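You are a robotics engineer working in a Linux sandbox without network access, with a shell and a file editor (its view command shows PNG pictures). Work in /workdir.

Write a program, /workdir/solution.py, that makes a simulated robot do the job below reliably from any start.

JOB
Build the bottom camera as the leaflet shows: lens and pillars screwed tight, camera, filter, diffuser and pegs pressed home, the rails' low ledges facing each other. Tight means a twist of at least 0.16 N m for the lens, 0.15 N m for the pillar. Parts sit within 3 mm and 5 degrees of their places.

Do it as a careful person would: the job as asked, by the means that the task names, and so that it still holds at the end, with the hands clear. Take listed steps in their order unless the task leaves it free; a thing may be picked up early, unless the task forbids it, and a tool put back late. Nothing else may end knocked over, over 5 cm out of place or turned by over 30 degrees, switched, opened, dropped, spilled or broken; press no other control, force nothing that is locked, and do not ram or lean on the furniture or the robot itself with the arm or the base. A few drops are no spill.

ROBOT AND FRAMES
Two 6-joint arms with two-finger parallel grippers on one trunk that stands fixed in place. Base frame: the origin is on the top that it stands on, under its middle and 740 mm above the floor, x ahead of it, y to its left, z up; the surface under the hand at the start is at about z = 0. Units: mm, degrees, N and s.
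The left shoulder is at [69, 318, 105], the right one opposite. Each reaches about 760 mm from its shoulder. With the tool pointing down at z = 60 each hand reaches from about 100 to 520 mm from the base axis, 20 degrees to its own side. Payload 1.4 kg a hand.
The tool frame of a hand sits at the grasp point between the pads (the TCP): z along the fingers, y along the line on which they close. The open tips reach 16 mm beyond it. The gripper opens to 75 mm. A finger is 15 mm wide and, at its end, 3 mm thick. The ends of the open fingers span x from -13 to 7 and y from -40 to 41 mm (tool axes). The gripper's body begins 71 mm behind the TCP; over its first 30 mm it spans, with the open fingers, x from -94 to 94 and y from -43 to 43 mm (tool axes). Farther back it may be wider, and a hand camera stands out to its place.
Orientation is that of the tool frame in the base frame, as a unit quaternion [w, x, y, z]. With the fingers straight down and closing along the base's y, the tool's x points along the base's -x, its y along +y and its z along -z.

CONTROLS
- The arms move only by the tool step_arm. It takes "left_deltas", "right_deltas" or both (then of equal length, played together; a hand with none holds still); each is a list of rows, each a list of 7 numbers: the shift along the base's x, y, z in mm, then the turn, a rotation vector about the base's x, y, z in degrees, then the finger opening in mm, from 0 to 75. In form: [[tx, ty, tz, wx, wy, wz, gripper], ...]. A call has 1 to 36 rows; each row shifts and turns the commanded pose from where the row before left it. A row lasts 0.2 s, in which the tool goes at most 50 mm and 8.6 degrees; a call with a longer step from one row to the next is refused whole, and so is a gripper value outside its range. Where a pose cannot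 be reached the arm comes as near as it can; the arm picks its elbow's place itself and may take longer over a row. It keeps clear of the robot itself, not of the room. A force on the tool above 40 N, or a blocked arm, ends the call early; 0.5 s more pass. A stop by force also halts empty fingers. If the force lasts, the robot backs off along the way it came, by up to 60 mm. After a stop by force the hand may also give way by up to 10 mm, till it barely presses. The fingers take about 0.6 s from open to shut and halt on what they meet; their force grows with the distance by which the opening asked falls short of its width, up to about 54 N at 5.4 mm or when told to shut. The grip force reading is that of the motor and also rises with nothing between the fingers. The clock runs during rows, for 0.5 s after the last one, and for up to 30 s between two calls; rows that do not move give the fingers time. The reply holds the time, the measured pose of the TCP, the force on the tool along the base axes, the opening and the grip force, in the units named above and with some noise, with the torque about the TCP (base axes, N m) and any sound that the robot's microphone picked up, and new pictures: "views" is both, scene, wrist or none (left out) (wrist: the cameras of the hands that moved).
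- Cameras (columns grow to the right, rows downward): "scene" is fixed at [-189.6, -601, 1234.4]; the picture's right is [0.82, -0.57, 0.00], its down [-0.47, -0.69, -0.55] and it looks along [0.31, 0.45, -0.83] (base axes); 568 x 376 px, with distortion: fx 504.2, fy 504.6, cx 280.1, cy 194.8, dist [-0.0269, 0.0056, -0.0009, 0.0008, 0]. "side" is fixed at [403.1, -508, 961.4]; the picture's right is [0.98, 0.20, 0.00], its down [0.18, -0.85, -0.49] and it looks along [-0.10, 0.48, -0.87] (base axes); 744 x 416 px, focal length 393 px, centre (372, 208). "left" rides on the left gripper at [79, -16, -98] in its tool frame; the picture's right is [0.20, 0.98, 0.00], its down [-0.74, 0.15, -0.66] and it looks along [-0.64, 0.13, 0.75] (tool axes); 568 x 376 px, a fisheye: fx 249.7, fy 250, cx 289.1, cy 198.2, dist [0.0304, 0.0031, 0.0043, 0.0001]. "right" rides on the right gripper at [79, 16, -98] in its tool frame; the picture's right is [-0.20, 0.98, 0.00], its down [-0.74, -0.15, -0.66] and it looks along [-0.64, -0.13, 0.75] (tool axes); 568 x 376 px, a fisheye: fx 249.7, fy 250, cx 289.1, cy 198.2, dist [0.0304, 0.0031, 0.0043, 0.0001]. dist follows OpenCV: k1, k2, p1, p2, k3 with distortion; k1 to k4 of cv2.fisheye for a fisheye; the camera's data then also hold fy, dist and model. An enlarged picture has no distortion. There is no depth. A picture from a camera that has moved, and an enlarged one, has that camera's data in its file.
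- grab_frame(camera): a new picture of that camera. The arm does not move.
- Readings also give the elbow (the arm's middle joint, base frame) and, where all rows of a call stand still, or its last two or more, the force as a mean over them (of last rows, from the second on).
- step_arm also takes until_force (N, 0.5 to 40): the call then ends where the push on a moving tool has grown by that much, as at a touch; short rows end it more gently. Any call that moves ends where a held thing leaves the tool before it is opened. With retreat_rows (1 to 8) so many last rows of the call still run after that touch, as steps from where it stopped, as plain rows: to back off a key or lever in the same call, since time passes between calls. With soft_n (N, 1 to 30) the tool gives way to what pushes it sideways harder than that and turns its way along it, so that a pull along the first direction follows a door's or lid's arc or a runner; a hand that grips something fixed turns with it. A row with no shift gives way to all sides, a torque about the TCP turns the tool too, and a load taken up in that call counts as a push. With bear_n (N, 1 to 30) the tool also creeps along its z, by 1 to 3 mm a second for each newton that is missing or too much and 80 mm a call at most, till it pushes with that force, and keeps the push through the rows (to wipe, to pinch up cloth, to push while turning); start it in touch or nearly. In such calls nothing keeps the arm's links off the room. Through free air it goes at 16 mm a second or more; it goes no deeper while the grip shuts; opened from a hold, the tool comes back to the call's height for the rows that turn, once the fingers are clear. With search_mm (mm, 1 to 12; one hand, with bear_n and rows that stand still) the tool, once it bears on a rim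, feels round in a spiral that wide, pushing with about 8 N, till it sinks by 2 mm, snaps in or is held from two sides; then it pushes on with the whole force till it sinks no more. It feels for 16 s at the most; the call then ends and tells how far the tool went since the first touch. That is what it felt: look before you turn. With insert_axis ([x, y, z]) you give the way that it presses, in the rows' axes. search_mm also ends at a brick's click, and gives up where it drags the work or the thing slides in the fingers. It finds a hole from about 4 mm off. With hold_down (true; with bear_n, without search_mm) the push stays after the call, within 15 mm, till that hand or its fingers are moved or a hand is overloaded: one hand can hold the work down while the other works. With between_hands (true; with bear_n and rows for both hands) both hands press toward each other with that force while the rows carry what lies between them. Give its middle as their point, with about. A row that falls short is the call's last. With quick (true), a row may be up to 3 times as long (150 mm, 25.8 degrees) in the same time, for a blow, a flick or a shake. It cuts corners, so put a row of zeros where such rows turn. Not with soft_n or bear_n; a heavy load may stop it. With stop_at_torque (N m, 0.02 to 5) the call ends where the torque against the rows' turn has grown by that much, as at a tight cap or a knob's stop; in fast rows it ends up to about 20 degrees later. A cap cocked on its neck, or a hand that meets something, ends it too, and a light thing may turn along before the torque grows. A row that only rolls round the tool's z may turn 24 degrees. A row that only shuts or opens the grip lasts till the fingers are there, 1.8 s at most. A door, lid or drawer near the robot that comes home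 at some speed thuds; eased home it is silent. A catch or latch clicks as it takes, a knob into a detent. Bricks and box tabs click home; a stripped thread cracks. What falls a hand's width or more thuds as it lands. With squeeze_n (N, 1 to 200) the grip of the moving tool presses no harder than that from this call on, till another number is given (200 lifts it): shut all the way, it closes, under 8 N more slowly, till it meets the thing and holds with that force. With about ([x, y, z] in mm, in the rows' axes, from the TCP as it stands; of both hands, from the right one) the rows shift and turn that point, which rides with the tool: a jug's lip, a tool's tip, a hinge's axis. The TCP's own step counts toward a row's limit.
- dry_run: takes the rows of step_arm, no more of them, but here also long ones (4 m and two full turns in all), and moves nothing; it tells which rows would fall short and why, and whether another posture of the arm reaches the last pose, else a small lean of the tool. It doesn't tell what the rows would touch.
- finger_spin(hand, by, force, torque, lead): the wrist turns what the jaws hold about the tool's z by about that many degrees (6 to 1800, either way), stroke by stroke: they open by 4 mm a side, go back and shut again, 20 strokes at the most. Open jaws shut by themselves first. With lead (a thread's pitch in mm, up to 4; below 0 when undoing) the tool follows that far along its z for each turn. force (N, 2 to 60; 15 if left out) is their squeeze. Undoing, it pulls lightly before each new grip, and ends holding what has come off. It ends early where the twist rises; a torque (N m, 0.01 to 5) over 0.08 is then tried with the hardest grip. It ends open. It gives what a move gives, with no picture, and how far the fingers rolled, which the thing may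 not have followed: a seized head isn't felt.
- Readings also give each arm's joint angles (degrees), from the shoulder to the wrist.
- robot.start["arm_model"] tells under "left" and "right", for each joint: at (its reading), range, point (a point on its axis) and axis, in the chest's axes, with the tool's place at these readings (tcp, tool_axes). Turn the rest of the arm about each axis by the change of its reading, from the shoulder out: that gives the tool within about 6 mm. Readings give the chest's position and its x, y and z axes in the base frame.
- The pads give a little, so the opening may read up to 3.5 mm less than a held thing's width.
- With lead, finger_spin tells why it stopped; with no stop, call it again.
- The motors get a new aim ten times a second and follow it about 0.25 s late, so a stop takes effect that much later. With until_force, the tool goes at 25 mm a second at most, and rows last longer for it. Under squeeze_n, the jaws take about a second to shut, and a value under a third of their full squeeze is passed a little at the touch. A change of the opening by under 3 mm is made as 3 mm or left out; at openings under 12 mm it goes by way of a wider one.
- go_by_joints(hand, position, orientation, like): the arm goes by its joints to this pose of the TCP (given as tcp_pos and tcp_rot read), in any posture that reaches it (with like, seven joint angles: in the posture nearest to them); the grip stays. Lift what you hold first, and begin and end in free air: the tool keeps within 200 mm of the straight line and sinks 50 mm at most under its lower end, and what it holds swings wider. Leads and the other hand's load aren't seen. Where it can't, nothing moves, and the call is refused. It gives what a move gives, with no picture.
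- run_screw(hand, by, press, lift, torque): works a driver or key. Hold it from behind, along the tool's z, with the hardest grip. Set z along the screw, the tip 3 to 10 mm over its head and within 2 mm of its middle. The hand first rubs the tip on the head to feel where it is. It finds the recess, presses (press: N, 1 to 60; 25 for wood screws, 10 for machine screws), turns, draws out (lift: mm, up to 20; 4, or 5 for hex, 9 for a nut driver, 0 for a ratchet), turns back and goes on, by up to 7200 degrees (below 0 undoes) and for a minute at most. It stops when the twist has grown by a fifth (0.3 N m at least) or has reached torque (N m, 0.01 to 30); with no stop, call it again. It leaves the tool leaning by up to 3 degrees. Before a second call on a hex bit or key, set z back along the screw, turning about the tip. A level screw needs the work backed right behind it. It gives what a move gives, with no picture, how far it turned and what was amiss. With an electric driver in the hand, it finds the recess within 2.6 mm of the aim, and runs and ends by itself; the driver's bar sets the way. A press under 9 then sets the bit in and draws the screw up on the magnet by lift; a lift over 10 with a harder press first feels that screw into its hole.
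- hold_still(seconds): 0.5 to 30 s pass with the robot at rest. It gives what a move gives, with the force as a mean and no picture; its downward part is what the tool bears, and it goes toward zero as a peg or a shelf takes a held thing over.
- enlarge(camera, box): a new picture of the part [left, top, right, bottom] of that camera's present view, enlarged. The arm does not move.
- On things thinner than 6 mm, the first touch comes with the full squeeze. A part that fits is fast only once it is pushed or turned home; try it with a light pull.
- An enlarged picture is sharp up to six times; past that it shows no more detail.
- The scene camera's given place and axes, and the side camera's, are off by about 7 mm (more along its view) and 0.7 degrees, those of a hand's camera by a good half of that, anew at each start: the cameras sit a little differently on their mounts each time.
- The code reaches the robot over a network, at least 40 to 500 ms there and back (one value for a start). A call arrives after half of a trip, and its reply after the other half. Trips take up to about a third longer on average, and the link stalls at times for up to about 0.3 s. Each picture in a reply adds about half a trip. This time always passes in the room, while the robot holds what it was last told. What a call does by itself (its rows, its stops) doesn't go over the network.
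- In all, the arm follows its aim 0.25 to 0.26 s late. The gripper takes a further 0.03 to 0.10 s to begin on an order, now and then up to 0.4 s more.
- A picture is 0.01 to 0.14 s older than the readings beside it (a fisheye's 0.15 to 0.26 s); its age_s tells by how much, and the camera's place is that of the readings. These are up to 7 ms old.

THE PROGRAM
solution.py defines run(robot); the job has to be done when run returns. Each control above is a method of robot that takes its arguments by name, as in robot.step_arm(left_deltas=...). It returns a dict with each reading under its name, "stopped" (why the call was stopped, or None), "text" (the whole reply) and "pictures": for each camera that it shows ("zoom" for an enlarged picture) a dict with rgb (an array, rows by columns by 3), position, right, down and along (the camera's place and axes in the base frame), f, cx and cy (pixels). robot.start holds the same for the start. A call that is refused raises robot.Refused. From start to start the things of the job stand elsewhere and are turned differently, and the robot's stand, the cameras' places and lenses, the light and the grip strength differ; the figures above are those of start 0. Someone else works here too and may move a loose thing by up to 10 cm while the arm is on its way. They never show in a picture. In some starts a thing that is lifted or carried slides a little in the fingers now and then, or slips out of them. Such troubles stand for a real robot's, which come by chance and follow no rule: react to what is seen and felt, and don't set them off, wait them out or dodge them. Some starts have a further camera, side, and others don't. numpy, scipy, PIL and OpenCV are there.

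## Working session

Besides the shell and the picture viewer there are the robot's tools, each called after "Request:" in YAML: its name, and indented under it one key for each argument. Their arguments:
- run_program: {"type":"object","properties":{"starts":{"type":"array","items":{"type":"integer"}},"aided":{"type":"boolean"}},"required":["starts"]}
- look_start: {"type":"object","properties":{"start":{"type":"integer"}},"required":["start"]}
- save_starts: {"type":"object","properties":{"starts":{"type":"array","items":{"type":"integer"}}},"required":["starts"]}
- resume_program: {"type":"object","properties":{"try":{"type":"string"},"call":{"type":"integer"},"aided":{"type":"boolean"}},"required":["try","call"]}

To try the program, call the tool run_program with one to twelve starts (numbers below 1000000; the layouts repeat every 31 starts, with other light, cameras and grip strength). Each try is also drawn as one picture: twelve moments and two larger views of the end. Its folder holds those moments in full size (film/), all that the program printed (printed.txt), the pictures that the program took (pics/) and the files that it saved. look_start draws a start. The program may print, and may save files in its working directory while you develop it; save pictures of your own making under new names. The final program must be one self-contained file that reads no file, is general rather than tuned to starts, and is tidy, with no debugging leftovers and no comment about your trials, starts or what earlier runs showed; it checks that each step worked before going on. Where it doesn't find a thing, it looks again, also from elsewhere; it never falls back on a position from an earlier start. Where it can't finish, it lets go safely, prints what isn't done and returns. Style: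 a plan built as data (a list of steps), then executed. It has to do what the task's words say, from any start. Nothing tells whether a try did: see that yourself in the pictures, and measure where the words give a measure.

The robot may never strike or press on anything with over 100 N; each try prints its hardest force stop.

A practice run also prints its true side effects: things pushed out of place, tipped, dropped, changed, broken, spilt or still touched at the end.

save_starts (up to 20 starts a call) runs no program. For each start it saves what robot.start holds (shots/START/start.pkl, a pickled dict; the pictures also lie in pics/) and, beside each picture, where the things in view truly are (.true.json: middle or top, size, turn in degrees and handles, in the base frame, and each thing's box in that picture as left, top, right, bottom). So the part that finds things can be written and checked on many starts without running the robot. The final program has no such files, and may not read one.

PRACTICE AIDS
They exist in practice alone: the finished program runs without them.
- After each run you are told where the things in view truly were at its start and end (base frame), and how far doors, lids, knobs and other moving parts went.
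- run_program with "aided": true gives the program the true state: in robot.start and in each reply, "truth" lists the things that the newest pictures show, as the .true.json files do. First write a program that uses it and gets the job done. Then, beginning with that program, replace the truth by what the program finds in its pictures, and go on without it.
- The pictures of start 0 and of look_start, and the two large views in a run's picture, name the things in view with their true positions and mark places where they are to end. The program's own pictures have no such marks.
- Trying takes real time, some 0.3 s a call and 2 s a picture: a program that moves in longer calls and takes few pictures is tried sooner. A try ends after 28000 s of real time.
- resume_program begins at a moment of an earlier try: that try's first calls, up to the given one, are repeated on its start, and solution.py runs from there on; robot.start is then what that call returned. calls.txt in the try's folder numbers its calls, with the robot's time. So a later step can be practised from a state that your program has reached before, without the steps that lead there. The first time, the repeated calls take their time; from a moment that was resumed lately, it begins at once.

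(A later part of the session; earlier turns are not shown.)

```bash
cd /workdir; cat dev/src/70_route* dev/src/8_hand* 
```

```text
# ---------------------------------------------------------------- routes

LIFT = 25       # how high a part is raised before it is carried off
PLAY = 13       # how much wider than a part the fingers open


def clear_of(T, share=1):
    """Where an open hand waits before it takes a grasp T, or a share of the way there."""
    return raised(T @ pose(-28 * share * EZ), 17 * share)


def opening_for(grasp, turn):
    return grasp.width + PLAY + lean(turn)


def hold_costs(arm, kind, grasps, T, obstacles, skew=pose()):
    """How awkward it is to hold a part at T, for each grasp and turn; infinite if impossible."""
    tools = T @ kind.turns @ skew @ np.array([grasp.tool for grasp in grasps])[:, None]
    angles = arm.solve(np.array([tools, clear_of(tools, 0.35), clear_of(tools), raised(tools, LIFT)]))
    slack = arm.linkage.slack(angles[[0, 3]]).min(0)
    costs = np.where(slack > 3, (15 - slack).clip(0) / 6 + (angles[0, ..., 4] / 45) ** 2, np.inf)
    costs += np.array([[grasp.cost] for grasp in grasps]) + 8 * np.abs(tools[..., 2, 1])
    costs += lean(skew) / 4 + (lean(skew) / 15) ** 3
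    fit = np.isfinite(costs)
    if fit.any():
        gaps = arm.gaps(angles[:3, fit].reshape(-1, 6), obstacles, opening_for(grasps[0], skew))
        near, far = np.reshape(gaps, (2, 3, -1)).min(1)
        room = np.minimum(near - 1, (far - 6) / 2)
        costs[fit] += np.where(room > 0, (5 - room).clip(0) / 3, np.inf)
    return costs


def easiest_turn(cell, arm, part, grasp, T, leeway=skews(0)):
    """Of the turns that leave a part at T looking the same, or nearly, the best one for a grasp."""
    obstacles = cell.obstacles(arm, [part], alone=True)
    costs = np.concatenate([hold_costs(arm, part.kind, [grasp], T, obstacles, skew)[0] for skew in leeway])
    if not np.isfinite(costs.min()):
        raise Trouble(f"the {part.kind.name} can't be held there")
    turns = np.vstack([part.kind.turns @ skew for skew in leeway])
    tools = T @ turns @ grasp.tool
    rolling = np.nan_to_num(np.abs(arm.solve(tools)[:, 5] - arm.angles[5]))
    sights = np.linspace(T[:3, 3] + 12 * EZ, (tools @ arm.camera_place.value)[:, :3, 3], 14, axis=1)[:, 1:-1]
    return turns[np.argmin(costs + rolling / 200 + 1.5 * (obstacles.gaps(sights, np.zeros(12)) < 2))]


def stopovers(cell, part, obstacles, count, also=()):
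    """Random poses in which a part can rest on the free table."""
    rests, balls = [*part.kind.rests[part.kind is PLATE:], *also], part.shape.balls()
    places = pose(RANDOM.uniform((60, -520, 0), (500, 520, 0), (2000, 3))) \
        @ turned(EZ, RANDOM.uniform(0, 360, 2000)) @ np.array(rests)[RANDOM.integers(len(rests), size=2000)]
    free = obstacles.gaps(apply(places, balls[:, :3]), balls[:, 3], floor=-99) > 22
    around = balls[RANDOM.integers(len(balls), size=100), :3] + RANDOM.uniform(-35, 35, (100, 3))
    free &= cell.bench.is_bare(apply(places, around)).mean(1) > 0.97
    return list(places[free][:count])


def route(cell, part, goal, leeway=skews(0)):
    """The cheapest legs (arm, grasp, pose) that bring a part to its goal."""
    obstacles = {arm: cell.obstacles(arm, [part], alone=True) for arm in cell.arms}
    grasps = [*part.kind.grasps, *(arm.grasp for arm in cell.arms if arm.held is part)]
    holds = list(itertools.product(cell.arms, grasps))

    def costs_at(T, skews=skews(0)):
        costs = [[hold_costs(arm, part.kind, grasps, T, obstacles[arm], skew) for skew in skews] for arm in cell.arms]
        return np.min(costs, (1, 3)).ravel()

    places, table = [], np.zeros((0, len(holds)))
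    if isinstance(part.parent, Arm):
        first = np.array([0 if arm.held is part and arm.grasp is grasp else np.inf for arm, grasp in holds])
    else:
        first = costs_at(part.pose, part.kind.skews)
    last = 2 * costs_at(goal, leeway) + [0 if grasp.mounts else np.inf for _, grasp in holds]
    for count, good_enough in ((0, 7), (40, 14), (80, 20), (160, np.inf)):
        more = stopovers(cell, part, obstacles[cell.arms[0]], count)
        places, table = places + more, np.vstack([table, *map(costs_at, more)])
        reached, legs = first.copy(), [[] for _ in holds]
        for _ in range(2 if places else 0):
            arrivals = reached + table
            departures = arrivals.min(1)[:, None] + table + 5
            before = list(legs)
            for hold in np.flatnonzero(departures.min(0) < reached):
                place = departures[:, hold].argmin()
                came_by = arrivals[place].argmin()
                reached[hold], legs[hold] = departures[place, hold], before[came_by] + [(*holds[came_by], places[place])]
        best = (reached + last).argmin()
        if (reached + last)[best] < good_enough:
            route.cost = (reached + last)[best]
            return legs[best] + [(*holds[best], goal)]
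    raise Trouble(f"no way to bring the {part.kind.name} to its place")


# ---------------------------------------------------------------- handling

def see(cell, arm, part, support=None):
    """Looks at a part, which has to show, and at its seat on a support, which may be hidden."""
    if arm.held and arm.reading("grip_width") < arm.grasp.width - 6:
        raise Trouble(f"the {arm.held.kind.name} has slipped out of the hand")
    if not part.parent and lean(part.pose) > 45:
        part.loosen(resting(0.8, 0.8))
    if not (cell.look(arm, part, support) or cell.look(arm, part, support)):
        raise Trouble(f"the {part.kind.name} is not where it was")
    if arm.held is part:
        slid = norm(twist(pose(-8 * EZ) @ part.value @ arm.grasp.tool @ pose(8 * EZ)))
        if slid > 9:
            arm.grasp = Grasp(inv(part.value), arm.grasp.width, slid / 8, arm.grasp.mounts)
            raise Trouble(f"the {part.kind.name} has slid in the fingers")


def home_in(cell, arm, target, point, watched, tolerance, rise=8, tries=8):
    """Comes down and looks until a point of the tool is at the pose that target() gives."""
    for attempt in range(tries + 1):
        miss = norm(difference(arm.pose @ pose(point), target() @ pose(point)) * (1, 1, 0.5, 0.3, 0.3, 0.2))
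        cell.robot.p('      miss', difference(arm.pose @ pose(point), target() @ pose(point)), 'sag', arm.sag)
        if miss < tolerance * (1 + 0.08 * attempt):
            return
        if attempt < tries:
            arm.come_down(target(), point, rise)
            see(cell, arm, *watched)
    if miss > tolerance + 4:
        raise Trouble("the hand doesn't get to where it is sent")


def approach(cell, arm, part, grasp, turn):
    """Brings the open hand round a part."""
    arm.grasp, tool = grasp, turn @ grasp.tool
    cell.make_room(arm)
    arm.set_grip(opening_for(grasp, turn))
    cell.travel(arm, arm.linkage.within(arm.solve(clear_of(part.pose @ tool))))
    see(cell, arm, part)
    home_in(cell, arm, lambda: clear_of(part.pose @ tool, 0.7), 8 * EZ, [part], 3, rise=4, tries=3)
    home_in(cell, arm, lambda: raised(part.pose @ tool, 0.5), 8 * EZ, [part], 1.5, rise=6, tries=4)


def shut(arm, part, grasp, squeeze=Arm.FULL_SQUEEZE):
    if not -5 < arm.set_grip(0, squeeze) - grasp.width < 5:
        raise Trouble(f"the {part.kind.name} is not between the fingers")


def pick(cell, arm, part, grasp):
    turn = easiest_turn(cell, arm, part, grasp, part.pose, part.kind.skews)
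    approach(cell, arm, part, grasp, turn)
    shut(arm, part, grasp)
    offset = twist(inv(arm.pose) @ part.pose @ turn @ grasp.tool) * (1, 0, 1, 0, 1, 0)
    part.reset(motion(offset) @ inv(grasp.tool), (1, 0.5, 1, 0.7, 1, 1), arm)
    arm.held = part
    arm.glide(raised(arm.pose, LIFT))
    see(cell, arm, part)


def draw_back(arm):
    """Opens the hand and takes it off what it held, as far as it reaches."""
    arm.set_grip(arm.grasp.width + PLAY)
    arm.sag[:] = 0
    way = arm.solve(np.array([clear_of(arm.pose, share) for share in np.linspace(0, 1, 6)]))
    arm.follow([arm.angles, *way[arm.linkage.slack(way) > -1]], 12)


def set_down(cell, arm, T):
    """Rests the held part on the table."""
    part = arm.held
    T = T @ easiest_turn(cell, arm, part, arm.grasp, T)

    def target(height):
        return raised(T, height) @ inv(part.value)

    cell.travel(arm, arm.solve(target(LIFT)))
    see(cell, arm, part)
    home_in(cell, arm, lambda: target(6), part.value[:3, 3], [part], 2, tries=3)
    arm.glide(target(-1), 4, push=part.kind.weight + 2)
    T[:2, 3] = part.pose[:2, 3]
    arm.held = None
    part.reset(T, resting(1.5, 2))
    draw_back(arm)
    see(cell, arm, part)


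def fetch(cell, part, goal, leeway):
    """Gets a part into a hand that can mount it at goal, and returns that arm."""
    legs = route(cell, part, goal, leeway)
    cell.robot.p('ROUTE', part.kind.name, [(a.side, (part.kind.grasps + [g]).index(g), twist(T).round()) for a, g, T in legs], round(route.cost, 1))
    for arm, grasp, T in legs:
        if arm.held is not part:
            pick(cell, arm, part, grasp)
        if T is goal:
            return arm
        set_down(cell, arm, T)
```

```bash
cd /workdir; cat dev/src/90_mount*
```

```text
# ---------------------------------------------------------------- mounting

@dataclass(eq=False)
class Step:
    """One part's place in the assembly, and how it is fixed there."""
    kind: Kind
    on: Kind            # what carries it
    place: np.ndarray   # its final pose on that
    free: float         # from this height above its place on, it touches nothing
    seat: float = 0     # at this height it rests before it is fixed
    fix: object = None
    thread: float = 0   # degrees from the start of its thread to the end
    squeezes: tuple = ()    # grips to run it down, and to tighten it: one that slips past tight
    leeway: tuple = skews(0)    # how far from straight it may be put on

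    def place_for(self, part, support):
        """Of the places that look the same, the one that a part is turned least from."""
        places = self.place @ part.kind.turns
        return places[(inv(support.pose @ places) @ part.pose)[:, 0, 0].argmax()]

    def misfit(self, part, support):
        """How far a part is from its place: to the side, above it, and by the turn."""
        T = inv(support.pose @ self.place_for(part, support)) @ part.pose
        return norm(T[:2, 3]), T[2, 3], lean(T) if part.kind.symmetry == ROUND else norm(twist(T)[3:])

    def is_seated(self, part, support, skew=0):
        aside, above, angle = self.misfit(part, support)
        return aside < 4 and -3 < above < self.seat + 2.5 and angle < 4 + skew

    def note_seated(self, part, support):
        part.reset(raised(self.place_for(part, support), self.seat), (0.4, 0.4, 0.5, 0.4, 0.4, 0.5), support)


# Where a part is tried, in the tool's x and y, if it doesn't go into its seat.
ASIDES = 2.5 * np.array([(0, 0), (0, 0), (1, 0), (-1, 0), (0, 1), (0, -1), *CORNERS, (2, 0), (-2, 0)])
STROKE_STEP = 7.5
STROKE_TURNS = turned(EZ, -np.arange(0, 720, STROKE_STEP))
LOOSE, TIGHT = 0.13, 0.29   # twists read at the wrist, whose own friction adds about 0.08 N m


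def see_assembly(cell, arm, part):
    """Looks at a mounted part, or else at what is under it; seeks the base if none of them shows."""
    while not cell.look(arm, part):
        if not part.parent:
            locate(cell, part)
            raise Trouble("the base was not where it had been")
        part = part.parent


def lower_in(cell, arm, step, support):
    """Lowers the held part into its seat; where it doesn't sink, tries a little to the side."""
    part = arm.held
    turn = easiest_turn(cell, arm, part, arm.grasp, support.pose @ step.place, step.leeway)
    place = step.place @ turn

    def target(height, aside=(0, 0)):
        T = raised(support.pose @ place, height) @ inv(part.value)
        return pose(aside[0] * np.cross(EZ, T[:3, 1]) + aside[1] * T[:3, 1]) @ T

    cell.travel(arm, arm.solve(target(step.free + 18)))
    see_assembly(cell, arm, support)
    see(cell, arm, part, support)
    for aside in ASIDES:
        home_in(cell, arm, lambda: target(step.free + 6, aside), part.value[:3, 3], [part, support], 0.8)
        cell.robot.rel(part, support.pose @ place, 'hover')
        arm.glide(target(step.seat, aside), 3, rest=0)
        arm.glide(target(step.seat, aside), 3, push=part.kind.weight + 3)
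        part.loosen((0.7, 0.2, 0.7, 0.5, 1, 0.5))
        see(cell, arm, part, support)
        cell.robot.rel(part, support.pose @ place, 'down')
        if step.is_seated(part, support, lean(turn)):
            step.note_seated(part, support)
            arm.held = None
            return
        arm.glide(raised(arm.pose, 6), 4)
    raise Trouble(f"the {part.kind.name} doesn't go into its seat")


def ease_open(arm):
    """Lets go of a fixed part without ever pulling at it; a light pull undoes a press fit."""
    arm.follow([arm.angles], 8, rest=0, push=3)
    arm.set_grip(arm.grasp.width + PLAY)


def bear_down(arm):
    """Pushes ever harder until a snap is heard, and tells whether it was."""
    arm.heard.clear()
    posture = arm.angles.copy()
    for force in (10, 16, 22, 27, 31, 34):
        arm.follow([posture], 5, push=force)
        arm.robot.p('   PUSH', force, arm.reading('force'), arm.pose[:3, 3], arm.heard)
        if "snap" in arm.heard:
            break
    return arm.heard[-1:] == ["snap"]


def press_top(cell, arm, part):
    """Presses on a part with the fingertips; the open hand is round the part before and after."""
    height, opening = part.kind.top
    around = inv(part.pose) @ arm.pose
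    tips = around.copy()
    tips[:3, 3] = height * EZ - tips[:3, :3] @ (1, 0, 14)
    arm.glide(raised(part.pose @ pose((0, 0, tips[2, 3] - around[2, 3])) @ around, 10), 8)
    arm.set_grip(opening)
    see(cell, arm, part)
    home_in(cell, arm, lambda: raised(part.pose @ tips, 7), 14 * EZ, [part], 1.2, rise=6, tries=4)
    arm.glide(part.pose @ tips, 3)
    snapped = bear_down(arm)
    arm.glide(raised(arm.pose, 8), 6)
    arm.set_grip(arm.grasp.width + PLAY)
    return snapped


def press(cell, arm, part, step):
    snapped = bear_down(arm)
    ease_open(arm)
    if not (snapped and arm.heard[-1] == "snap" or press_top(cell, arm, part)):
        raise Trouble(f"the {part.kind.name} doesn't snap home")
    part.nudge(np.r_[-step.seat * EZ, 0, 0, 0])


def arcs(cell, arm, part, grasp):
    """The unbroken runs of clockwise turns through which a hand can keep a grasp, with their worth."""
    angles = arm.solve(part.pose @ STROKE_TURNS @ grasp.tool)
    slack = arm.linkage.slack(angles)
    near, far = arm.gaps(np.nan_to_num(angles), cell.obstacles(arm, [part], alone=True), grasp.width + PLAY)
    for worth, good in ((1, (slack > 5) & (near > 3) & (far > 8)), (0.6, (slack > 3) & (near > 2) & (far > 3))):
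        for run in np.split(np.arange(len(good)), np.flatnonzero(np.diff(good)) + 1):
            if good[run[0]] and len(run) > 2:
                yield worth * (len(run) - 1) * (1 if grasp.mounts else 0.6) * 0.8 ** grasp.cost, run


def sweep(arm, part, start, end, **options):
    """Takes the hand round a part's axis, from one of the STROKE_TURNS to another."""
    turns = STROKE_TURNS[np.linspace(start, end, abs(end - start) + 1).round().astype(int)]
    arm.follow(arm.solve(part.pose @ turns @ arm.grasp.tool), 45, **options)


def screw(cell, arm, part, step):
    """Turns a part home, stroke by stroke, with a grip that slips once it is tight."""
    ease_open(arm)
    choices = [(worth * (1 + 0.15 * (hand is arm) + 0.1 * (grasp is arm.grasp)), hand, grasp, arc)
               for hand in cell.arms for grasp in part.kind.grasps if lean(grasp.tool) > 115
               for worth, arc in arcs(cell, hand, part, grasp)]
    if not choices:
        raise Trouble(f"the {part.kind.name} can't be turned")
    _, hand, grasp, arc = max(choices, key=lambda choice: choice[0])
    cell.robot.p('   ARC', hand.side, round(180 - lean(grasp.tool)), len(arc))
    first, middle, (light, firm), to_go = arc[0], arc[len(arc) // 2], step.squeezes, step.thread
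    if hand is arm and grasp is arm.grasp:
        at = arc[norm(arm.solve(part.pose @ STROKE_TURNS[arc] @ grasp.tool) - arm.angles, axis=1).argmin()]
    else:
        draw_back(arm)
        hand.heard, arm, at = arm.heard, hand, middle
        approach(cell, arm, part, grasp, STROKE_TURNS[at])
    felt = 0
    while to_go > -700:
        testing = to_go <= 0 or felt > TIGHT
        if testing and arm.heard[-1:] == ["pop"]:
            sweep(arm, part, at, middle)
            at = middle
            if not press_top(cell, arm, part):
                raise Trouble(f"what carries the {part.kind.name} has come loose")
            arm.glide(part.pose @ STROKE_TURNS[at] @ grasp.tool, 6)
        start = max(first, middle - 4) if testing else first
        sweep(arm, part, at, start, rest=1)
        see(cell, arm, part, part.parent)
        home_in(cell, arm, lambda: part.pose @ STROKE_TURNS[start] @ grasp.tool, 8 * EZ,
                [part, part.parent], 1.5, rise=5, tries=3)
        cell.robot.p('   ', to_go, cell.robot.tr(part), cell.robot.tr(part.parent))
        at = min(arc[-1], start + (8 if testing else max(int(to_go / STROKE_STEP) + 2, 8)))
        shut(arm, part, grasp, firm if testing else light)
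        sweep(arm, part, start, at, rest=3, push=8 if testing else 4, gently=True)
        felt = arm.reading("wrist_torque")[2]
        arm.robot.p('   STROKE', at - start, felt, arm.reading('force'), arm.heard[-2:])
        ease_open(arm)
        to_go -= (at - start) * STROKE_STEP
        if (testing or to_go <= 0) and felt > TIGHT and arm.heard[-1:] != ["pop"]:
            part.value[2, 3] = step.place[2, 3]
            return arm
        if testing and felt > LOOSE:
            firm = min(1.2 * firm, 55)
        part.value[2, 3] = step.place[2, 3] + step.seat * max(0, to_go / step.thread)
        part.loosen((0, 0, 0.5, 0, 0, 0))
    raise Trouble(f"the {part.kind.name} doesn't get tight")


def mount(cell, step, part, support):
    """Brings a part to its seat, or takes hold of it there, fixes it, and looks at the result."""
    if part.parent not in cell.arms and step.is_seated(part, support):
        if part.parent is not support:
            step.note_seated(part, support)
        if not step.fix:
            return
        arm, grasp, _ = route(cell, part, part.pose)[-1]
        approach(cell, arm, part, grasp, easiest_turn(cell, arm, part, grasp, part.pose))
        shut(arm, part, grasp)
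    else:
        arm = fetch(cell, part, support.pose @ step.place, step.leeway)
        lower_in(cell, arm, step, support)
    if step.fix:
        arm = step.fix(cell, arm, part, step) or arm
    draw_back(arm)
    part.loosen((1, 1, 1.5, 1, 1, 1))
    see(cell, arm, part, support)
    cell.robot.rel(part, support.pose @ step.place, 'END')
    aside, above, angle = step.misfit(part, support)
    if np.hypot(aside, above) > 3 or angle > 4:
        raise Trouble(f"the {part.kind.name} doesn't sit in its place")


def recover(cell):
    """Brings the hands into free air after a trouble; a hand keeps what it still holds."""
    for arm in cell.arms:
        if arm.grasp:
            arm.grasp.cost += 0.7
        if arm.held and arm.set_grip(0) < arm.grasp.width - 6:
            part, arm.held = arm.held, None
            part.reset(pose(part.middle * (1, 1, 0)) @ part.kind.rests[0], resting(1, 1))
        if arm.grasp and arm.pose[2, 3] < 200:
            if arm.held:
                arm.glide(raised(arm.pose, 15))
            else:
                ease_open(arm)
                draw_back(arm)
        arm.grasp = arm.held and arm.grasp
        arm.renew_aim()


def carry_out(cell, step, mounted):
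    """Does one step with a part that is not yet mounted, and tries again after a trouble."""
    support = next(part for part in cell.parts if part.kind is step.on)
    part = min((part for part in cell.parts if part.kind is step.kind and part not in mounted),
               key=lambda part: min(hold_costs(arm, part.kind, part.kind.grasps, part.pose,
                                               cell.obstacles(arm, [part], alone=True)).min() for arm in cell.arms))
    for attempt in range(ATTEMPTS):
        try:
            if attempt:
                recover(cell)
                if not isinstance(part.parent, Arm):
                    locate(cell, part)
            mount(cell, step, part, support)
            return part
        except (Trouble, cell.robot.Refused) as trouble:
            print(f"{step.kind.name}: {trouble}")
            cell.robot.p('TROUBLE', trouble)
    raise Trouble(f"giving up on the {step.kind.name}")


def let_go(cell):
    """Sets down what a hand still holds, and takes both hands clear of the work."""
    for arm in cell.arms:
        places = stopovers(cell, arm.held, cell.obstacles(arm), 60, also=[pose()]) if arm.held else []
        for T in places:
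            with suppress(Trouble):
                if arm.held:
                    set_down(cell, arm, T)
        cell.park(arm)


# ---------------------------------------------------------------- the job

ATTEMPTS = 8
STOCK = {PLATE: 1, FULL_HOLDER: 1, LIGHT: 1, DIFFUSER: 1, RAIL: 2, CAMERA: 1, FILTER: 1, LENS: 1, PILLAR: 4}
PLAN = [
    Step(CAMERA, BASE, pose((0, 0, 14)), 9.5, 1.2, press),
    Step(LENS, CAMERA, pose((0, 0, 41)), 4, 3.3, screw, 1440, (9, 25)),
    Step(FILTER, LENS, pose((0, 0, 40)), 8, 1.2, press),
    *(Step(PILLAR, BASE, pose((72 * a, 54 * b, 14)), 12, 5, screw, 1440, (32, 32)) for a, b in CORNERS),
    Step(PLATE, BASE, pose((0, 0, 94)), 13),
    Step(LIGHT, PLATE, pose((0, 0, 6)), 10),
    Step(DIFFUSER, LIGHT, pose((0, 0, 22)), 6, 1.2, press),
    *(Step(PEG, PLATE, pose((64 * a, 28 * b, -2)), 8, 4.5, press) for a, b in CORNERS),
    *(Step(RAIL, PLATE, turned(EZ, side) @ pose((0, 28, 56)), 9, leeway=RAIL.skews) for side in (0, 180)),
]


def run(robot):
    cell, mounted = Cell(robot), []
    try:
        survey(cell, STOCK)
        for step in PLAN:
            mounted.append(carry_out(cell, step, mounted))
    except (Trouble, robot.Refused) as trouble:
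        print(f"Stopped: {trouble}. Not mounted:", ", ".join(step.kind.name for step in PLAN[len(mounted):]))
        with suppress(Trouble, robot.Refused):
            recover(cell)
    with suppress(Trouble, robot.Refused):
        let_go(cell)
```

```bash
cd /workdir; cat dev/src/75_find*
```

```text
# ---------------------------------------------------------------- finding things

LEVELS = (0, 0, 7, 14, 30, 60, 100, 130)    # heights at which a fallen part is sought


@dataclass(eq=False)
class Sighting:
    kind: Kind
    pose: np.ndarray
    sigma: tuple
    merit: float    # from 0 to 1: how well it agrees with the pictures

    @property
    def middle(self):
        return apply(self.pose, self.kind.shape.centroid())


class Scan:
    """A whole picture, of a hand's camera or the scene's, in which things are sought by colour and edges.

    A pixel's tints are its brightness, red less green and blue less green, as logarithms, and
    taken against those of the table, which cancels the light and the camera's colour cast."""

    def __init__(self, cell, arm=None, sought=None):
        self.cell, self.arm = cell, arm
        self.view = arm.picture() if arm else View(cell.robot.start["pictures"]["scene"])
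        self.camera = arm.camera_place.pose if arm else self.view.read_pose
        grid = np.moveaxis(np.mgrid[:self.view.size[1]:4, :self.view.size[0]:4][::-1], 0, -1)
        self.rays = self.view.rays(grid.reshape(-1, 2))
        self.shown = self.uncovered([sought])
        logs = np.log(cv2.GaussianBlur(self.view.rgb.astype(np.float32), (0, 0), 0.8) + 15)
        tints = logs @ np.float32([(1 / 3, 1, 0), (1 / 3, -1, -1), (1 / 3, 0, 1)])
        sample = tints[::4, ::4].reshape(-1, 3)[self.shown & self.level(0)[1]]
        if len(sample) < 50:
            raise Trouble("the table is out of sight")
        sample = sample[np.abs(sample[:, 0] - np.median(sample[:, 0])) < 0.4]
        greenest = sample[sample[:, 1:].sum(1) <= np.percentile(sample[:, 1:].sum(1), 30)]
        self.tints = tints - np.median(greenest, axis=0)
        self.open = cv2.resize(np.float32(self.shown.reshape(grid.shape[:2])), tuple(self.view.size))
        if sought:
            unlike = [part for part in cell.parts if not part.kind.resembles(sought.kind)]
            unexplained = np.float32(self.uncovered([sought, *unlike]).reshape(grid.shape[:2]))
            self.traces = self.mask(sought.kind.colour, cv2.resize(unexplained, tuple(self.view.size)))

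    def uncovered(self, without):
        """At which of every fourth pixel no known thing is seen, but for the parts named."""
        shown = self.rays[:, 2] > 0.5
        if self.arm:
            shown &= ~self.cell.hidden(self.arm, apply(inv(self.camera), self.level(0)[0]), without, 3)
        return shown

    def level(self, height):
        """Where every fourth pixel's ray meets a level, and which of these are near and over the table."""
        depth = (self.camera[2, 3] - height) / np.maximum(-self.rays @ self.camera[2, :3], 0.05)
        points = apply(self.camera, self.rays * depth[:, None])
        near = depth < 680 if self.arm else norm(points - 250 * EX, axis=1) < 400
        return points, near & self.cell.bench.is_on(points)

    def mask(self, colour, where=None):
        mask = np.float32(cv2.inRange(self.tints, *map(np.float32, colour)) > 0)
        return cv2.GaussianBlur(mask, (0, 0), 1.2) * (self.open if where is None else where)

    def sample(self, maps, points):
        uv = self.view.pixels(apply(inv(self.camera), points)).clip(-9, 9999)
        return cv2.remap(maps, uv.astype(np.float32), None, cv2.INTER_LINEAR)

    def patches(self, kind, rest):
        """Poses at rest in which a kind's colour fills its shape, with bare table round it."""
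        middle, inside, around = kind.probes(rest)
        size, extent = kind.shape.bounds()[1], np.ptp(apply(rest, kind.shape.scatter()), axis=0)
        maps = np.dstack([self.mask(kind.colour), self.mask(BARE), self.open])
        points, good = self.level(middle[2] + inside[:, 2].mean())
        good &= maps[::4, ::4, 0].ravel() > 0.4

        def poses(places):
            return pose(places * (1, 1, 0) + middle * EZ, places * EZ)

        def scores(places):
            within, beside = (self.sample(maps, apply(poses(places), each)).mean(1) for each in (inside, around))
            within, beside = (each / each[:, 2:].clip(0.7) for each in (within, beside))
            return within[:, 0] * beside[:, 1] - beside[:, 0] / 2

        if not good.any():
            return []
        yaws = RANDOM.uniform(-180, 180, 1200)
        offsets = apply(turned(EZ, yaws), RANDOM.choice(inside, (1200, 1)))[:, 0]
        places = np.c_[(RANDOM.choice(points[good], 1200) - offsets)[:, :2], yaws]
        for width in (1, 0.6, 0.3, 0.15, 0):
            values, peaks = scores(places), []
            while len(peaks) < 5 and values.max() > 0.16 - 0.1 * width:
                peaks.append((values.max(), places[values.argmax()]))
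                apart = apply(inv(poses(peaks[-1][1])), places)
                values[(np.abs(apart) < 0.8 * extent + 8)[:, :2].all(1)] = 0
            if not peaks:
                return []
            places = np.array([place for _, place in peaks])
            jitter = RANDOM.normal(size=(90, 1, 3)) * width * (3 + size / 20, 3 + size / 20, 3 + 300 / size)
            places = np.vstack([places, *(places + jitter)])
        return [(value, poses(place) @ pose(-middle) @ rest) for value, place in peaks if value > 0.4 * peaks[0][0]]

    def find(self, kind):
        """Sightings of a kind that lies on the table as it is laid out."""
        sightings = []
        for value, T in self.patches(kind, kind.rests[0]):
            quality, T, _ = max((self.cell.try_out(self.arm, self.view, kind, each, loosely(kind))
                                 for each in kind.either_way(T)), key=lambda tried: tried[0])
            if quality > 0.3:
                sightings.append(Sighting(kind, T, loosely(kind), quality * np.sqrt(value)))
        return sightings


def seek(cell, scans, part, rest):
    """Sightings of a lost part that lies about as at rest, on anything, from its colour in several scans."""
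    kind, things = part.kind, Obstacles(cell.things([part]), cell.bench)
    middle, inside, around = kind.probes(rest)
    balls, size = kind.shape.balls(), kind.shape.bounds()[1]
    balls = balls[np.linspace(0, len(balls) - 1, 40).astype(int)]
    maps = [(scan, np.dstack([scan.traces, np.maximum(scan.open, scan.traces)])) for scan in scans]

    def poses(places):
        return pose(places[..., :3], places[..., 3:] * (1, 1, 0)) @ turned(EZ, places[..., 5]) @ pose(-middle) @ rest

    def scores(places):
        T = poses(places) @ inv(rest) @ pose(middle)
        within, beside = (sum(scan.sample(both, apply(T, each)).mean(1) for scan, both in maps)
                          for each in (inside, around[:32]))
        gaps = things.gaps(apply(poses(places), balls[:, :3]), balls[:, 3])
        return (within[:, 0] - beside[:, 0] / 2) / (within[:, 1] + 0.4) \
            - (np.abs(gaps) - 2).clip(0) / 40 - norm(places[:, 3:5], axis=1) / 300

    seeds = [points[near & (scan.traces[::4, ::4].ravel() > 0.4)] for scan in scans
             for points, near in (scan.level(middle[2] + level) for level in LEVELS)]
    if not any(map(len, seeds)):
        return []
    places = np.c_[RANDOM.choice(np.vstack(seeds), 4000), np.zeros((4000, 2)), RANDOM.uniform(-180, 180, 4000)]
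    for width in (1.5, 1, 1, 0.6, 0.4, 0.2, 0):
        values, peaks = scores(places), []
        for _ in range(2 + int(4 * width)):
            peaks.append((values.max(), places[values.argmax()]))
            values[norm(places[:, :3] - peaks[-1][1][:3], axis=1) < size / 2] = -9
        places = np.array([place for _, place in peaks])
        jitter = RANDOM.normal(size=(150, 1, 6)) * width * (4 + size / 20, 4 + size / 20, 3, 5, 5, 3 + 300 / size)
        places = np.vstack([places, *(places + jitter * (RANDOM.random((150, 1, 6)) < 0.6))])
    sightings = []
    for value, place in peaks:
        is_flat = abs(place[2] - middle[2]) < 4.5 and norm(place[3:5]) < 9
        if is_flat:
            place[2:5] = middle[2], 0, 0
        if value > 0.3:
            sightings.append(Sighting(kind, poses(place), resting(4 + size / 16, 7) if is_flat else (5, 5, 4, 6, 6, 7), value))
    return sightings


def overviews(cell, side, sought=None):
    """Scans of the whole bench from high above it, with the wrists tipped to one side."""
    for arm in cell.arms:
        for heading in range(120, -31, -30):
            posture = MIRROR[arm.side] * (heading, 105, -82, 0, -42 * side, -90 * side)
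            if cell.is_free(arm, posture):
                with suppress(Trouble):
                    cell.make_room(arm)
                    cell.travel(arm, posture)
                    yield Scan(cell, arm, sought)


def depth_in_others(cell, kind, T, sought):
    """How deep a thing at T would lie within the known things."""
    balls = kind.shape.balls()
    return -Obstacles(cell.things([sought]), cell.bench).gaps(apply(T, balls[:, :3])[None], balls[:, 3], floor=-99)[0]


def likeliest(cell, sightings, sought=None):
    """One sighting for each place, the best supported first, but none inside a known thing."""
    def near(one):
        return [other for other in sightings if other.kind is one.kind and norm(other.middle - one.middle) < 20]

    sightings = sorted(sightings, key=lambda one: -one.merit - 0.1 * sum(other.merit for other in near(one)))
    while sightings:
        best = sightings[0]
        same = near(best)
        sightings = [other for other in sightings if other not in same]
        if depth_in_others(cell, best.kind, best.pose, sought) < 16:
            yield best


def end_evidence(view, kind, fit, flip, hidden):
    """How much a picture speaks for a fit and against the same turned end for end."""
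    evidence = fit.evidence(view.fit(kind.shape, fit.pose @ flip, np.eye(6), hidden) or fit, kind.detail)
    if kind.knurl:
        evidence += 8 * (view.stripes(fit.pose, *kind.knurl) - view.stripes(fit.pose @ flip, *kind.knurl))
    return evidence


def confirm(cell, sighting, part=None):
    """Looks at a sighting from close by; if it is real, the part (or a new one) is put there."""
    kind, ways = sighting.kind, sighting.kind.either_way(sighting.pose)
    best, evidence, flip = 0, 0, inv(ways[0]) @ ways[-1]
    for attempt in range(4):
        arm = cell.visit(sighting.middle, anew=attempt > 0)
        view = arm.picture(apply(sighting.pose, kind.shape.corners() * 1.2))
        cell.observe_rest(arm, view, [part])
        qualities, poses, fits = zip(*(cell.try_out(arm, view, kind, T, sighting.sigma, [part]) for T in ways))
        way = int(np.argmax(qualities))
        if qualities[way] > max(0.45, best - 0.1):
            ways = kind.either_way(poses[way])[::-1 if way else 1]
            evidence += (-1) ** way * end_evidence(view, kind, fits[way], flip,
                                                   lambda points: cell.hidden(arm, points, [part]))
        best = max(best, *qualities)
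        cell.robot.p('   CONFIRM', kind.name, sighting.middle, round(sighting.merit, 2), np.array(qualities), round(evidence, 1))
        if best < 0.35 + 0.07 * attempt or best > 0.45 and depth_in_others(cell, kind, ways[0], part) > 8:
            return None
        if best > 0.6 - 0.02 * attempt and (len(ways) == 1 or abs(evidence) > 9):
            break
    part = part or cell.add(kind, pose(), np.zeros(6))
    part.reset(ways[0 if evidence > 0 else -1], sighting.sigma)
    cell.observe(arm, view, part)
    return part


def find_base(cell):
    """Seeks the base from above, then from close by; gives it with the arm that sees it."""
    for side in (1, -1, 1):
        sightings = []
        for scan in overviews(cell, side):
            sightings += scan.find(BASE)
            if any(sighting.merit > 0.6 for sighting in sightings):
                break
        for sighting in itertools.islice(likeliest(cell, sightings), 4):
            arm = cell.visit(sighting.middle, distance=280)
            for closer in itertools.islice(likeliest(cell, Scan(cell, arm).find(BASE)), 2):
                base = cell.add(BASE, closer.pose, resting(15, 7))
                if cell.observe(arm, arm.picture(base.outline()), base, least_quality=0.55):
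                    return arm, base
                cell.parts.remove(base)
    raise Trouble("the base can't be found")


def calibrate_on_base(cell):
    """Finds the base and, by looking at it from several sides, the errors of both arms."""
    first, base = find_base(cell)
    for arm in sorted(cell.arms, key=lambda each: each is not first):
        cell.make_room(arm)
        for distance in (300, 280, 230, 230, 230):
            posture = cell.vantage(arm, base.middle, distance, anew=True)
            if posture is not None:
                cell.travel(arm, posture)
                cell.look(arm, base)


def survey(cell, stock):
    """Finds the base, the leaflet and as many things of each kind as stock tells."""
    cell.bench.find_top(Scan(cell))
    for arm in cell.arms:
        arm.renew_aim()
        cell.calibrate_hand(arm)
        arm.follow([np.array([arm.angles[0], 105, -82, 0, 0, 0])])
    calibrate_on_base(cell)
    missing = dict(stock)
    for side in (1, -1, 1):
        sightings = []
        for scan in overviews(cell, side):
            cell.bench.note(scan)
            sightings += [sighting for kind in missing for sighting in scan.find(kind)]
        cell.bench.find_leaflet()
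        for kind in missing:
            for sighting in itertools.islice(likeliest(cell, [s for s in sightings if s.kind is kind]), 8):
                part = confirm(cell, sighting)
                for place in PEG_PLACES if part and kind is FULL_HOLDER else ():
                    part.kind = HOLDER
                    cell.add(PEG, pose(place), (1, 1, 1, 1, 1, 0), part)
                missing[kind] -= part is not None
                if not missing[kind]:
                    break
        missing = {kind: count for kind, count in missing.items() if count}
        if not missing:
            cell.wary = False
            return
    raise Trouble("not found: " + ", ".join(kind.name for kind in missing))


def locate(cell, part):
    """Makes sure of where a part is, and seeks it if it is gone."""
    def is_found(more_scans=()):
        scans.extend(more_scans)
        sightings = [sighting for rest in part.kind.rests for sighting in seek(cell, scans, part, rest)]
        return any(confirm(cell, sighting, part) for sighting in sorted(sightings, key=lambda one: -one.merit)[:3])

    cell.wary, scans, seen = True, [], 0
    for anew, distance in ((False, 230), (True, 260), (True, 300)):
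        with suppress(Trouble):
            if seen < 2:
                arm = cell.visit(part.middle, anew, distance)
                seen += cell.look(arm, part) > 0.5
                scans.append(Scan(cell, arm, part))
    found = seen == 2 or is_found() or is_found(overviews(cell, 1, part)) or is_found(overviews(cell, -1, part))
    cell.wary = False
    if not found:
        raise Trouble(f"the {part.kind.name} can't be found")
```

```bash
cd /workdir; cat dev/src/3_vision*
```

```text
# ---------------------------------------------------------------- estimation

class Unknown:
    """Six numbers of the filter's state: a pose within a parent, or six joint offsets."""

    def __init__(self, state, value, sigma, parent=None):
        self.state, self.value, self.parent = state, value, parent
        self.index = slice(len(state.covariance), len(state.covariance) + 6)
        state.unknowns.append(self)
        state.covariance = np.pad(state.covariance, (0, 6))
        self.loosen(sigma)

    def spread(self, sigma):
        """The covariance that goes with six standard deviations."""
        return np.diag(np.square(sigma))

    def loosen(self, sigma, keep=1):
        """Keeps a share of the present uncertainty and adds to it."""
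        covariance = self.state.covariance
        covariance[self.index] *= keep
        covariance[:, self.index] *= keep
        covariance[self.index, self.index] += self.spread(sigma)

    def reset(self, value, sigma, parent=None):
        self.value, self.parent = value, parent
        self.loosen(sigma, 0)

    def nudge(self, d):
        self.value = self.value + d if self.value.ndim == 1 else nudged(self.value, d)

    @property
    def pose(self):
        return self.parent.pose @ self.value if self.parent else self.value

    def jacobian(self):
        """How the state moves this frame, as a motion of the base frame."""
        outer = self.parent.pose if self.parent else np.eye(4)
        J = self.parent.jacobian() if self.parent else np.zeros((6, len(self.state.covariance)))
        J[:, self.index] += adjoint(outer @ pose(self.value[:3, 3]))
        return J


class State:
    """An error-state Kalman filter."""

    def __init__(self):
        self.unknowns, self.covariance = [], np.zeros((0, 0))

    @contextmanager
    def undone(self):
        """Whatever is added or learnt within this block is forgotten after it."""
        unknowns, covariance = [(each, each.value) for each in self.unknowns], self.covariance.copy()
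        yield
        self.unknowns, self.covariance = [each for each, _ in unknowns], covariance
        for each, value in unknowns:
            each.value = value

    def relative(self, camera, part):
        """A part's pose in a camera, with Jacobian and covariance in the part's own axes."""
        J = adjoint(inv(part.pose)) @ (part.jacobian() - camera.jacobian())
        return inv(camera.pose) @ part.pose, J, J @ self.covariance @ J.T

    def update(self, J, information, pull, noise):
        """Takes in the likelihood exp(pull.d - d.information.d / 2), blurred by noise, of d = J x."""
        blur = inv(np.eye(6) + information @ noise)
        information, pull, cross = blur @ information, blur @ pull, self.covariance @ J.T
        gain = cross @ inv(np.eye(6) + information @ J @ cross)
        self.covariance -= gain @ information @ cross.T
        self.covariance = (self.covariance + self.covariance.T) / 2
        change = gain @ pull
        for unknown in self.unknowns:
            unknown.nudge(change[unknown.index])


@dataclass
class Fit:
    """A shape's pose in a camera, as its edges in one picture tell it."""
    pose: np.ndarray
    points: np.ndarray  # the shape's edge points that are in view
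    hits: np.ndarray    # from 0 to 1: how well each of them lies on an edge in the picture
    share: float        # what share of all its edge points they are
    information: np.ndarray
    pull: np.ndarray
    surprise: float     # squared distance from the expected pose, in standard deviations

    @property
    def quality(self):
        return self.hits.mean()

    def evidence(self, rival, detail):
        """What the edge points that two fits don't share say for this one and against its rival."""
        apart = norm(self.points[:, None] - rival.points, axis=2) > detail
        return (self.hits[apart.all(1)] - 0.45).sum() - (rival.hits[apart.all(0)] - 0.45).sum()


def contrast(gradient, colour_weight):
    grey = gradient.mean(-1, keepdims=True)
    return np.sqrt(grey[..., 0] ** 2 + colour_weight * ((gradient - grey) ** 2).sum(-1))


class View:
    """One picture of a hand's camera, whole (fisheye) or enlarged (pinhole)."""

    def __init__(self, picture):
        self.rgb, self.maps = picture["rgb"], {}
        self.size = np.array(self.rgb.shape[1::-1])
        self.focal = np.array([picture["f"], picture.get("fy", picture["f"])])
        self.centre = np.array([picture["cx"], picture["cy"]])
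        self.fisheye = list(picture["dist"]) if picture.get("model") == "fisheye" else None
        self.read_pose = from_axes(*(picture[key] for key in ("position", "right", "down", "along")))
        self.image = cv2.GaussianBlur(np.sqrt(self.rgb.astype(np.float32) * 160 + 400), (0, 0), 0.8)

    def pixels(self, points):
        if self.fisheye is None:
            return points[..., :2] / np.maximum(points[..., 2:], 1e-3) * self.focal + self.centre
        angle = np.arctan2(norm(points[..., :2], axis=-1), points[..., 2])
        bent = angle * np.polyval([*self.fisheye[::-1], 1], angle ** 2)
        return unit(points[..., :2]) * bent[..., None] * self.focal + self.centre

    def rays(self, uv):
        """The inverse of pixels()."""
        flat, angles = (uv - self.centre) / self.focal, np.linspace(0, 1.5, 60)
        if self.fisheye is None:
            return unit(np.c_[flat, np.ones(len(flat))])
        angle = np.interp(norm(flat, axis=-1), angles * np.polyval([*self.fisheye[::-1], 1], angles ** 2), angles)
        return np.concatenate([unit(flat) * np.sin(angle)[..., None], np.cos(angle)[..., None]], -1)

    def shows(self, points, border=4):
        uv = self.pixels(points)
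        return (unit(points)[..., 2] > 0.45) & ((uv > border) & (uv < self.size - 1 - border)).all(-1)

    def project_edges(self, T, points, along):
        """Pixels and pixel normals of edge points."""
        uv = self.pixels(apply(T, points))
        tangent = unit(self.pixels(apply(T, points + 0.1 * along)) - uv)
        return uv, tangent[..., ::-1] * (1, -1)

    def edge_jacobian(self, T, points, uv, normals):
        moved = self.pixels(apply(T @ motion(0.01 * np.eye(6)), points))
        return ((moved - uv) * normals).sum(-1).T / 0.01

    def edges_across(self, uv, normals, reach):
        """Offsets and strengths of the three clearest picture edges along each normal."""
        steps = np.arange(-reach - 2, reach + 3)
        lines = uv[:, None] + steps[:, None] * normals[:, None]
        sideways = normals[:, None, ::-1] * (1, -1)
        profile = sum(cv2.remap(self.image, (lines + k * sideways).astype(np.float32), None,
                                cv2.INTER_LINEAR, borderMode=cv2.BORDER_REPLICATE) for k in (-2, 0, 2))
        slope = contrast((profile[:, 2:] - profile[:, :-2]) / 6, 4)
        before, here, after = slope[:, :-2], slope[:, 1:-1], slope[:, 2:]
        strength = np.where((here >= before) & (here > after) & (here > 1.2), here, 0)
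        offset = steps[2:-2] + (before - after) / np.minimum(before - 2 * here + after, -1e-6) / 2
        best = np.argsort(-strength, axis=1)[:, :3]
        return (np.take_along_axis(np.where(strength > 0, offset, 1e3), best, 1),
                np.take_along_axis(strength, best, 1))

    def stripes(self, T, radius, z0, z1):
        """How clearly a cylinder at T shows lines along it, between two heights."""
        points = radius * unit(inv(T)[:3, 3] * (1, 1, 0)) + np.outer(np.linspace(z0, z1, 9), EZ)
        reach = int(radius / 2 * self.focal[0] / norm(T[:3, 3])) + 1
        return np.log1p(self.edges_across(*self.project_edges(T, points, EZ), reach)[1][:, 2].mean())

    def edge_maps(self, scale):
        """Blurred maps of the edges of eight directions, in a picture scaled down."""
        if scale in self.maps:
            return self.maps[scale]
        image = cv2.resize(self.image, None, fx=scale, fy=scale, interpolation=cv2.INTER_AREA)
        dx, dy = cv2.Sobel(image, -1, 1, 0) / 8, cv2.Sobel(image, -1, 0, 1) / 8
        slopes = [contrast(dx * np.cos(a) + dy * np.sin(a), 25) for a in np.arange(8) * np.pi / 8]
        maps = np.array([np.clip((slopes[k] - slopes[k - 4] - 1) / 6, 0, 1) for k in range(8)], np.float32)
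        maps = np.array([cv2.GaussianBlur(m, (0, 0), 1.2) for m in maps])
        maps[:, [0, -1]] = maps[:, :, [0, -1]] = 0
        self.maps[scale] = maps
        return maps

    def search(self, T, covariance, points, along, spread):
        """A few poses near T that put the edge points on picture edges; a random search."""
        scale = 2 ** min(0, round(2 * np.log2(max(5 / spread, 0.7 * norm(T[:3, 3]) / self.focal[0]))) / 2)
        maps, root = self.edge_maps(scale), np.linalg.cholesky(covariance)
        pick = RANDOM.permutation(len(points))[:70]
        best = np.zeros((1, 6))
        for count, width in ((1200, 1.2), (700, 0.4), (400, 0.15)):
            tried = best[RANDOM.integers(len(best), size=count)] + width * RANDOM.normal(size=(count, 6))
            tried[:len(best)] = best
            uv, normals = self.project_edges(T @ motion(tried @ root.T), points[pick], along[pick])
            direction = np.round(np.arctan2(normals[..., 1], normals[..., 0]) * 8 / np.pi).astype(int) % 8
            u, v = ((uv + 0.5) * scale).astype(int).clip(0, np.array(maps.shape[:0:-1]) - 1).transpose(2, 0, 1)
            score = maps[direction, v, u].mean(1) - 0.001 * (tried ** 2).sum(1)
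            best = tried[np.argsort(-score)[:20]]
        return list(T @ motion(best[[0, 2, 8]] @ root.T)), 2.5 / scale

    def fit(self, shape, expected, covariance, hidden):
        """Fits a shape near an expected pose; hidden() masks points that other things cover."""
        def visible(T):
            points, along = shape.edges(inv(T)[:3, 3], self.focal[0])
            shown = self.shows(apply(T, points))
            shown[shown] = ~hidden(apply(T, points[shown]))
            return points[shown], along[shown], shown.mean()

        def refine(T, reach):
            for reach in np.ceil([reach + tolerance, reach / 2 + tolerance, 2 + tolerance]).astype(int):
                points, along, share = visible(T)
                if len(points) < 12:
                    return None
                uv, normals = self.project_edges(T, points, along)
                offsets, strengths = self.edges_across(uv, normals, reach)
                J, so_far = self.edge_jacobian(T, points, uv, normals), twist(inv(expected) @ T)
                d, rows = np.zeros(6), np.arange(len(points))
                for width in np.geomspace(reach, max(reach / 4, tolerance), 5):
                    misses = (offsets - (J @ d)[:, None]) / width
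                    weights = np.minimum(strengths / 6, 1) / (1 + misses ** 2) ** 2
                    chosen = weights.argmax(1)
                    weight, offset = weights[rows, chosen] / width ** 2, offsets[rows, chosen]
                    information, pull = J.T @ (J * weight[:, None]), J.T @ (weight * offset)
                    d = np.linalg.solve(information + prior, pull - prior @ so_far)
                T = T @ motion(d)
            on_edge = np.abs(offsets - (J @ d)[:, None]) < tolerance
            hits = (on_edge * np.minimum(strengths / 3, 1)).max(1)
            return Fit(T, apply(T, points), hits, share, information, pull + information @ so_far,
                       (so_far + d) @ prior @ (so_far + d))

        points, along, _ = visible(expected)
        if len(points) < 12:
            return None
        covariance = covariance + 0.01 * np.eye(6)
        prior = inv(covariance)
        tolerance = 0.6 + 0.12 * self.focal[0] / norm(expected[:3, 3])
        J = self.edge_jacobian(expected, points, *self.project_edges(expected, points, along))
        spread = np.sqrt(((J @ covariance) * J).sum(1).mean())
        fits = [refine(expected, min(2.5 * spread, 10))]
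        for _ in range((1 if self.fisheye else 3) if spread > 2.5 else 0):
            starts, reach = self.search(expected, covariance, points, along, spread)
            fits += [refine(T, reach) for T in starts]
            if any(fit and fit.quality > 0.58 for fit in fits):
                break
        return max(filter(None, fits), key=lambda fit: fit.quality - 0.002 * fit.surprise, default=None)
```

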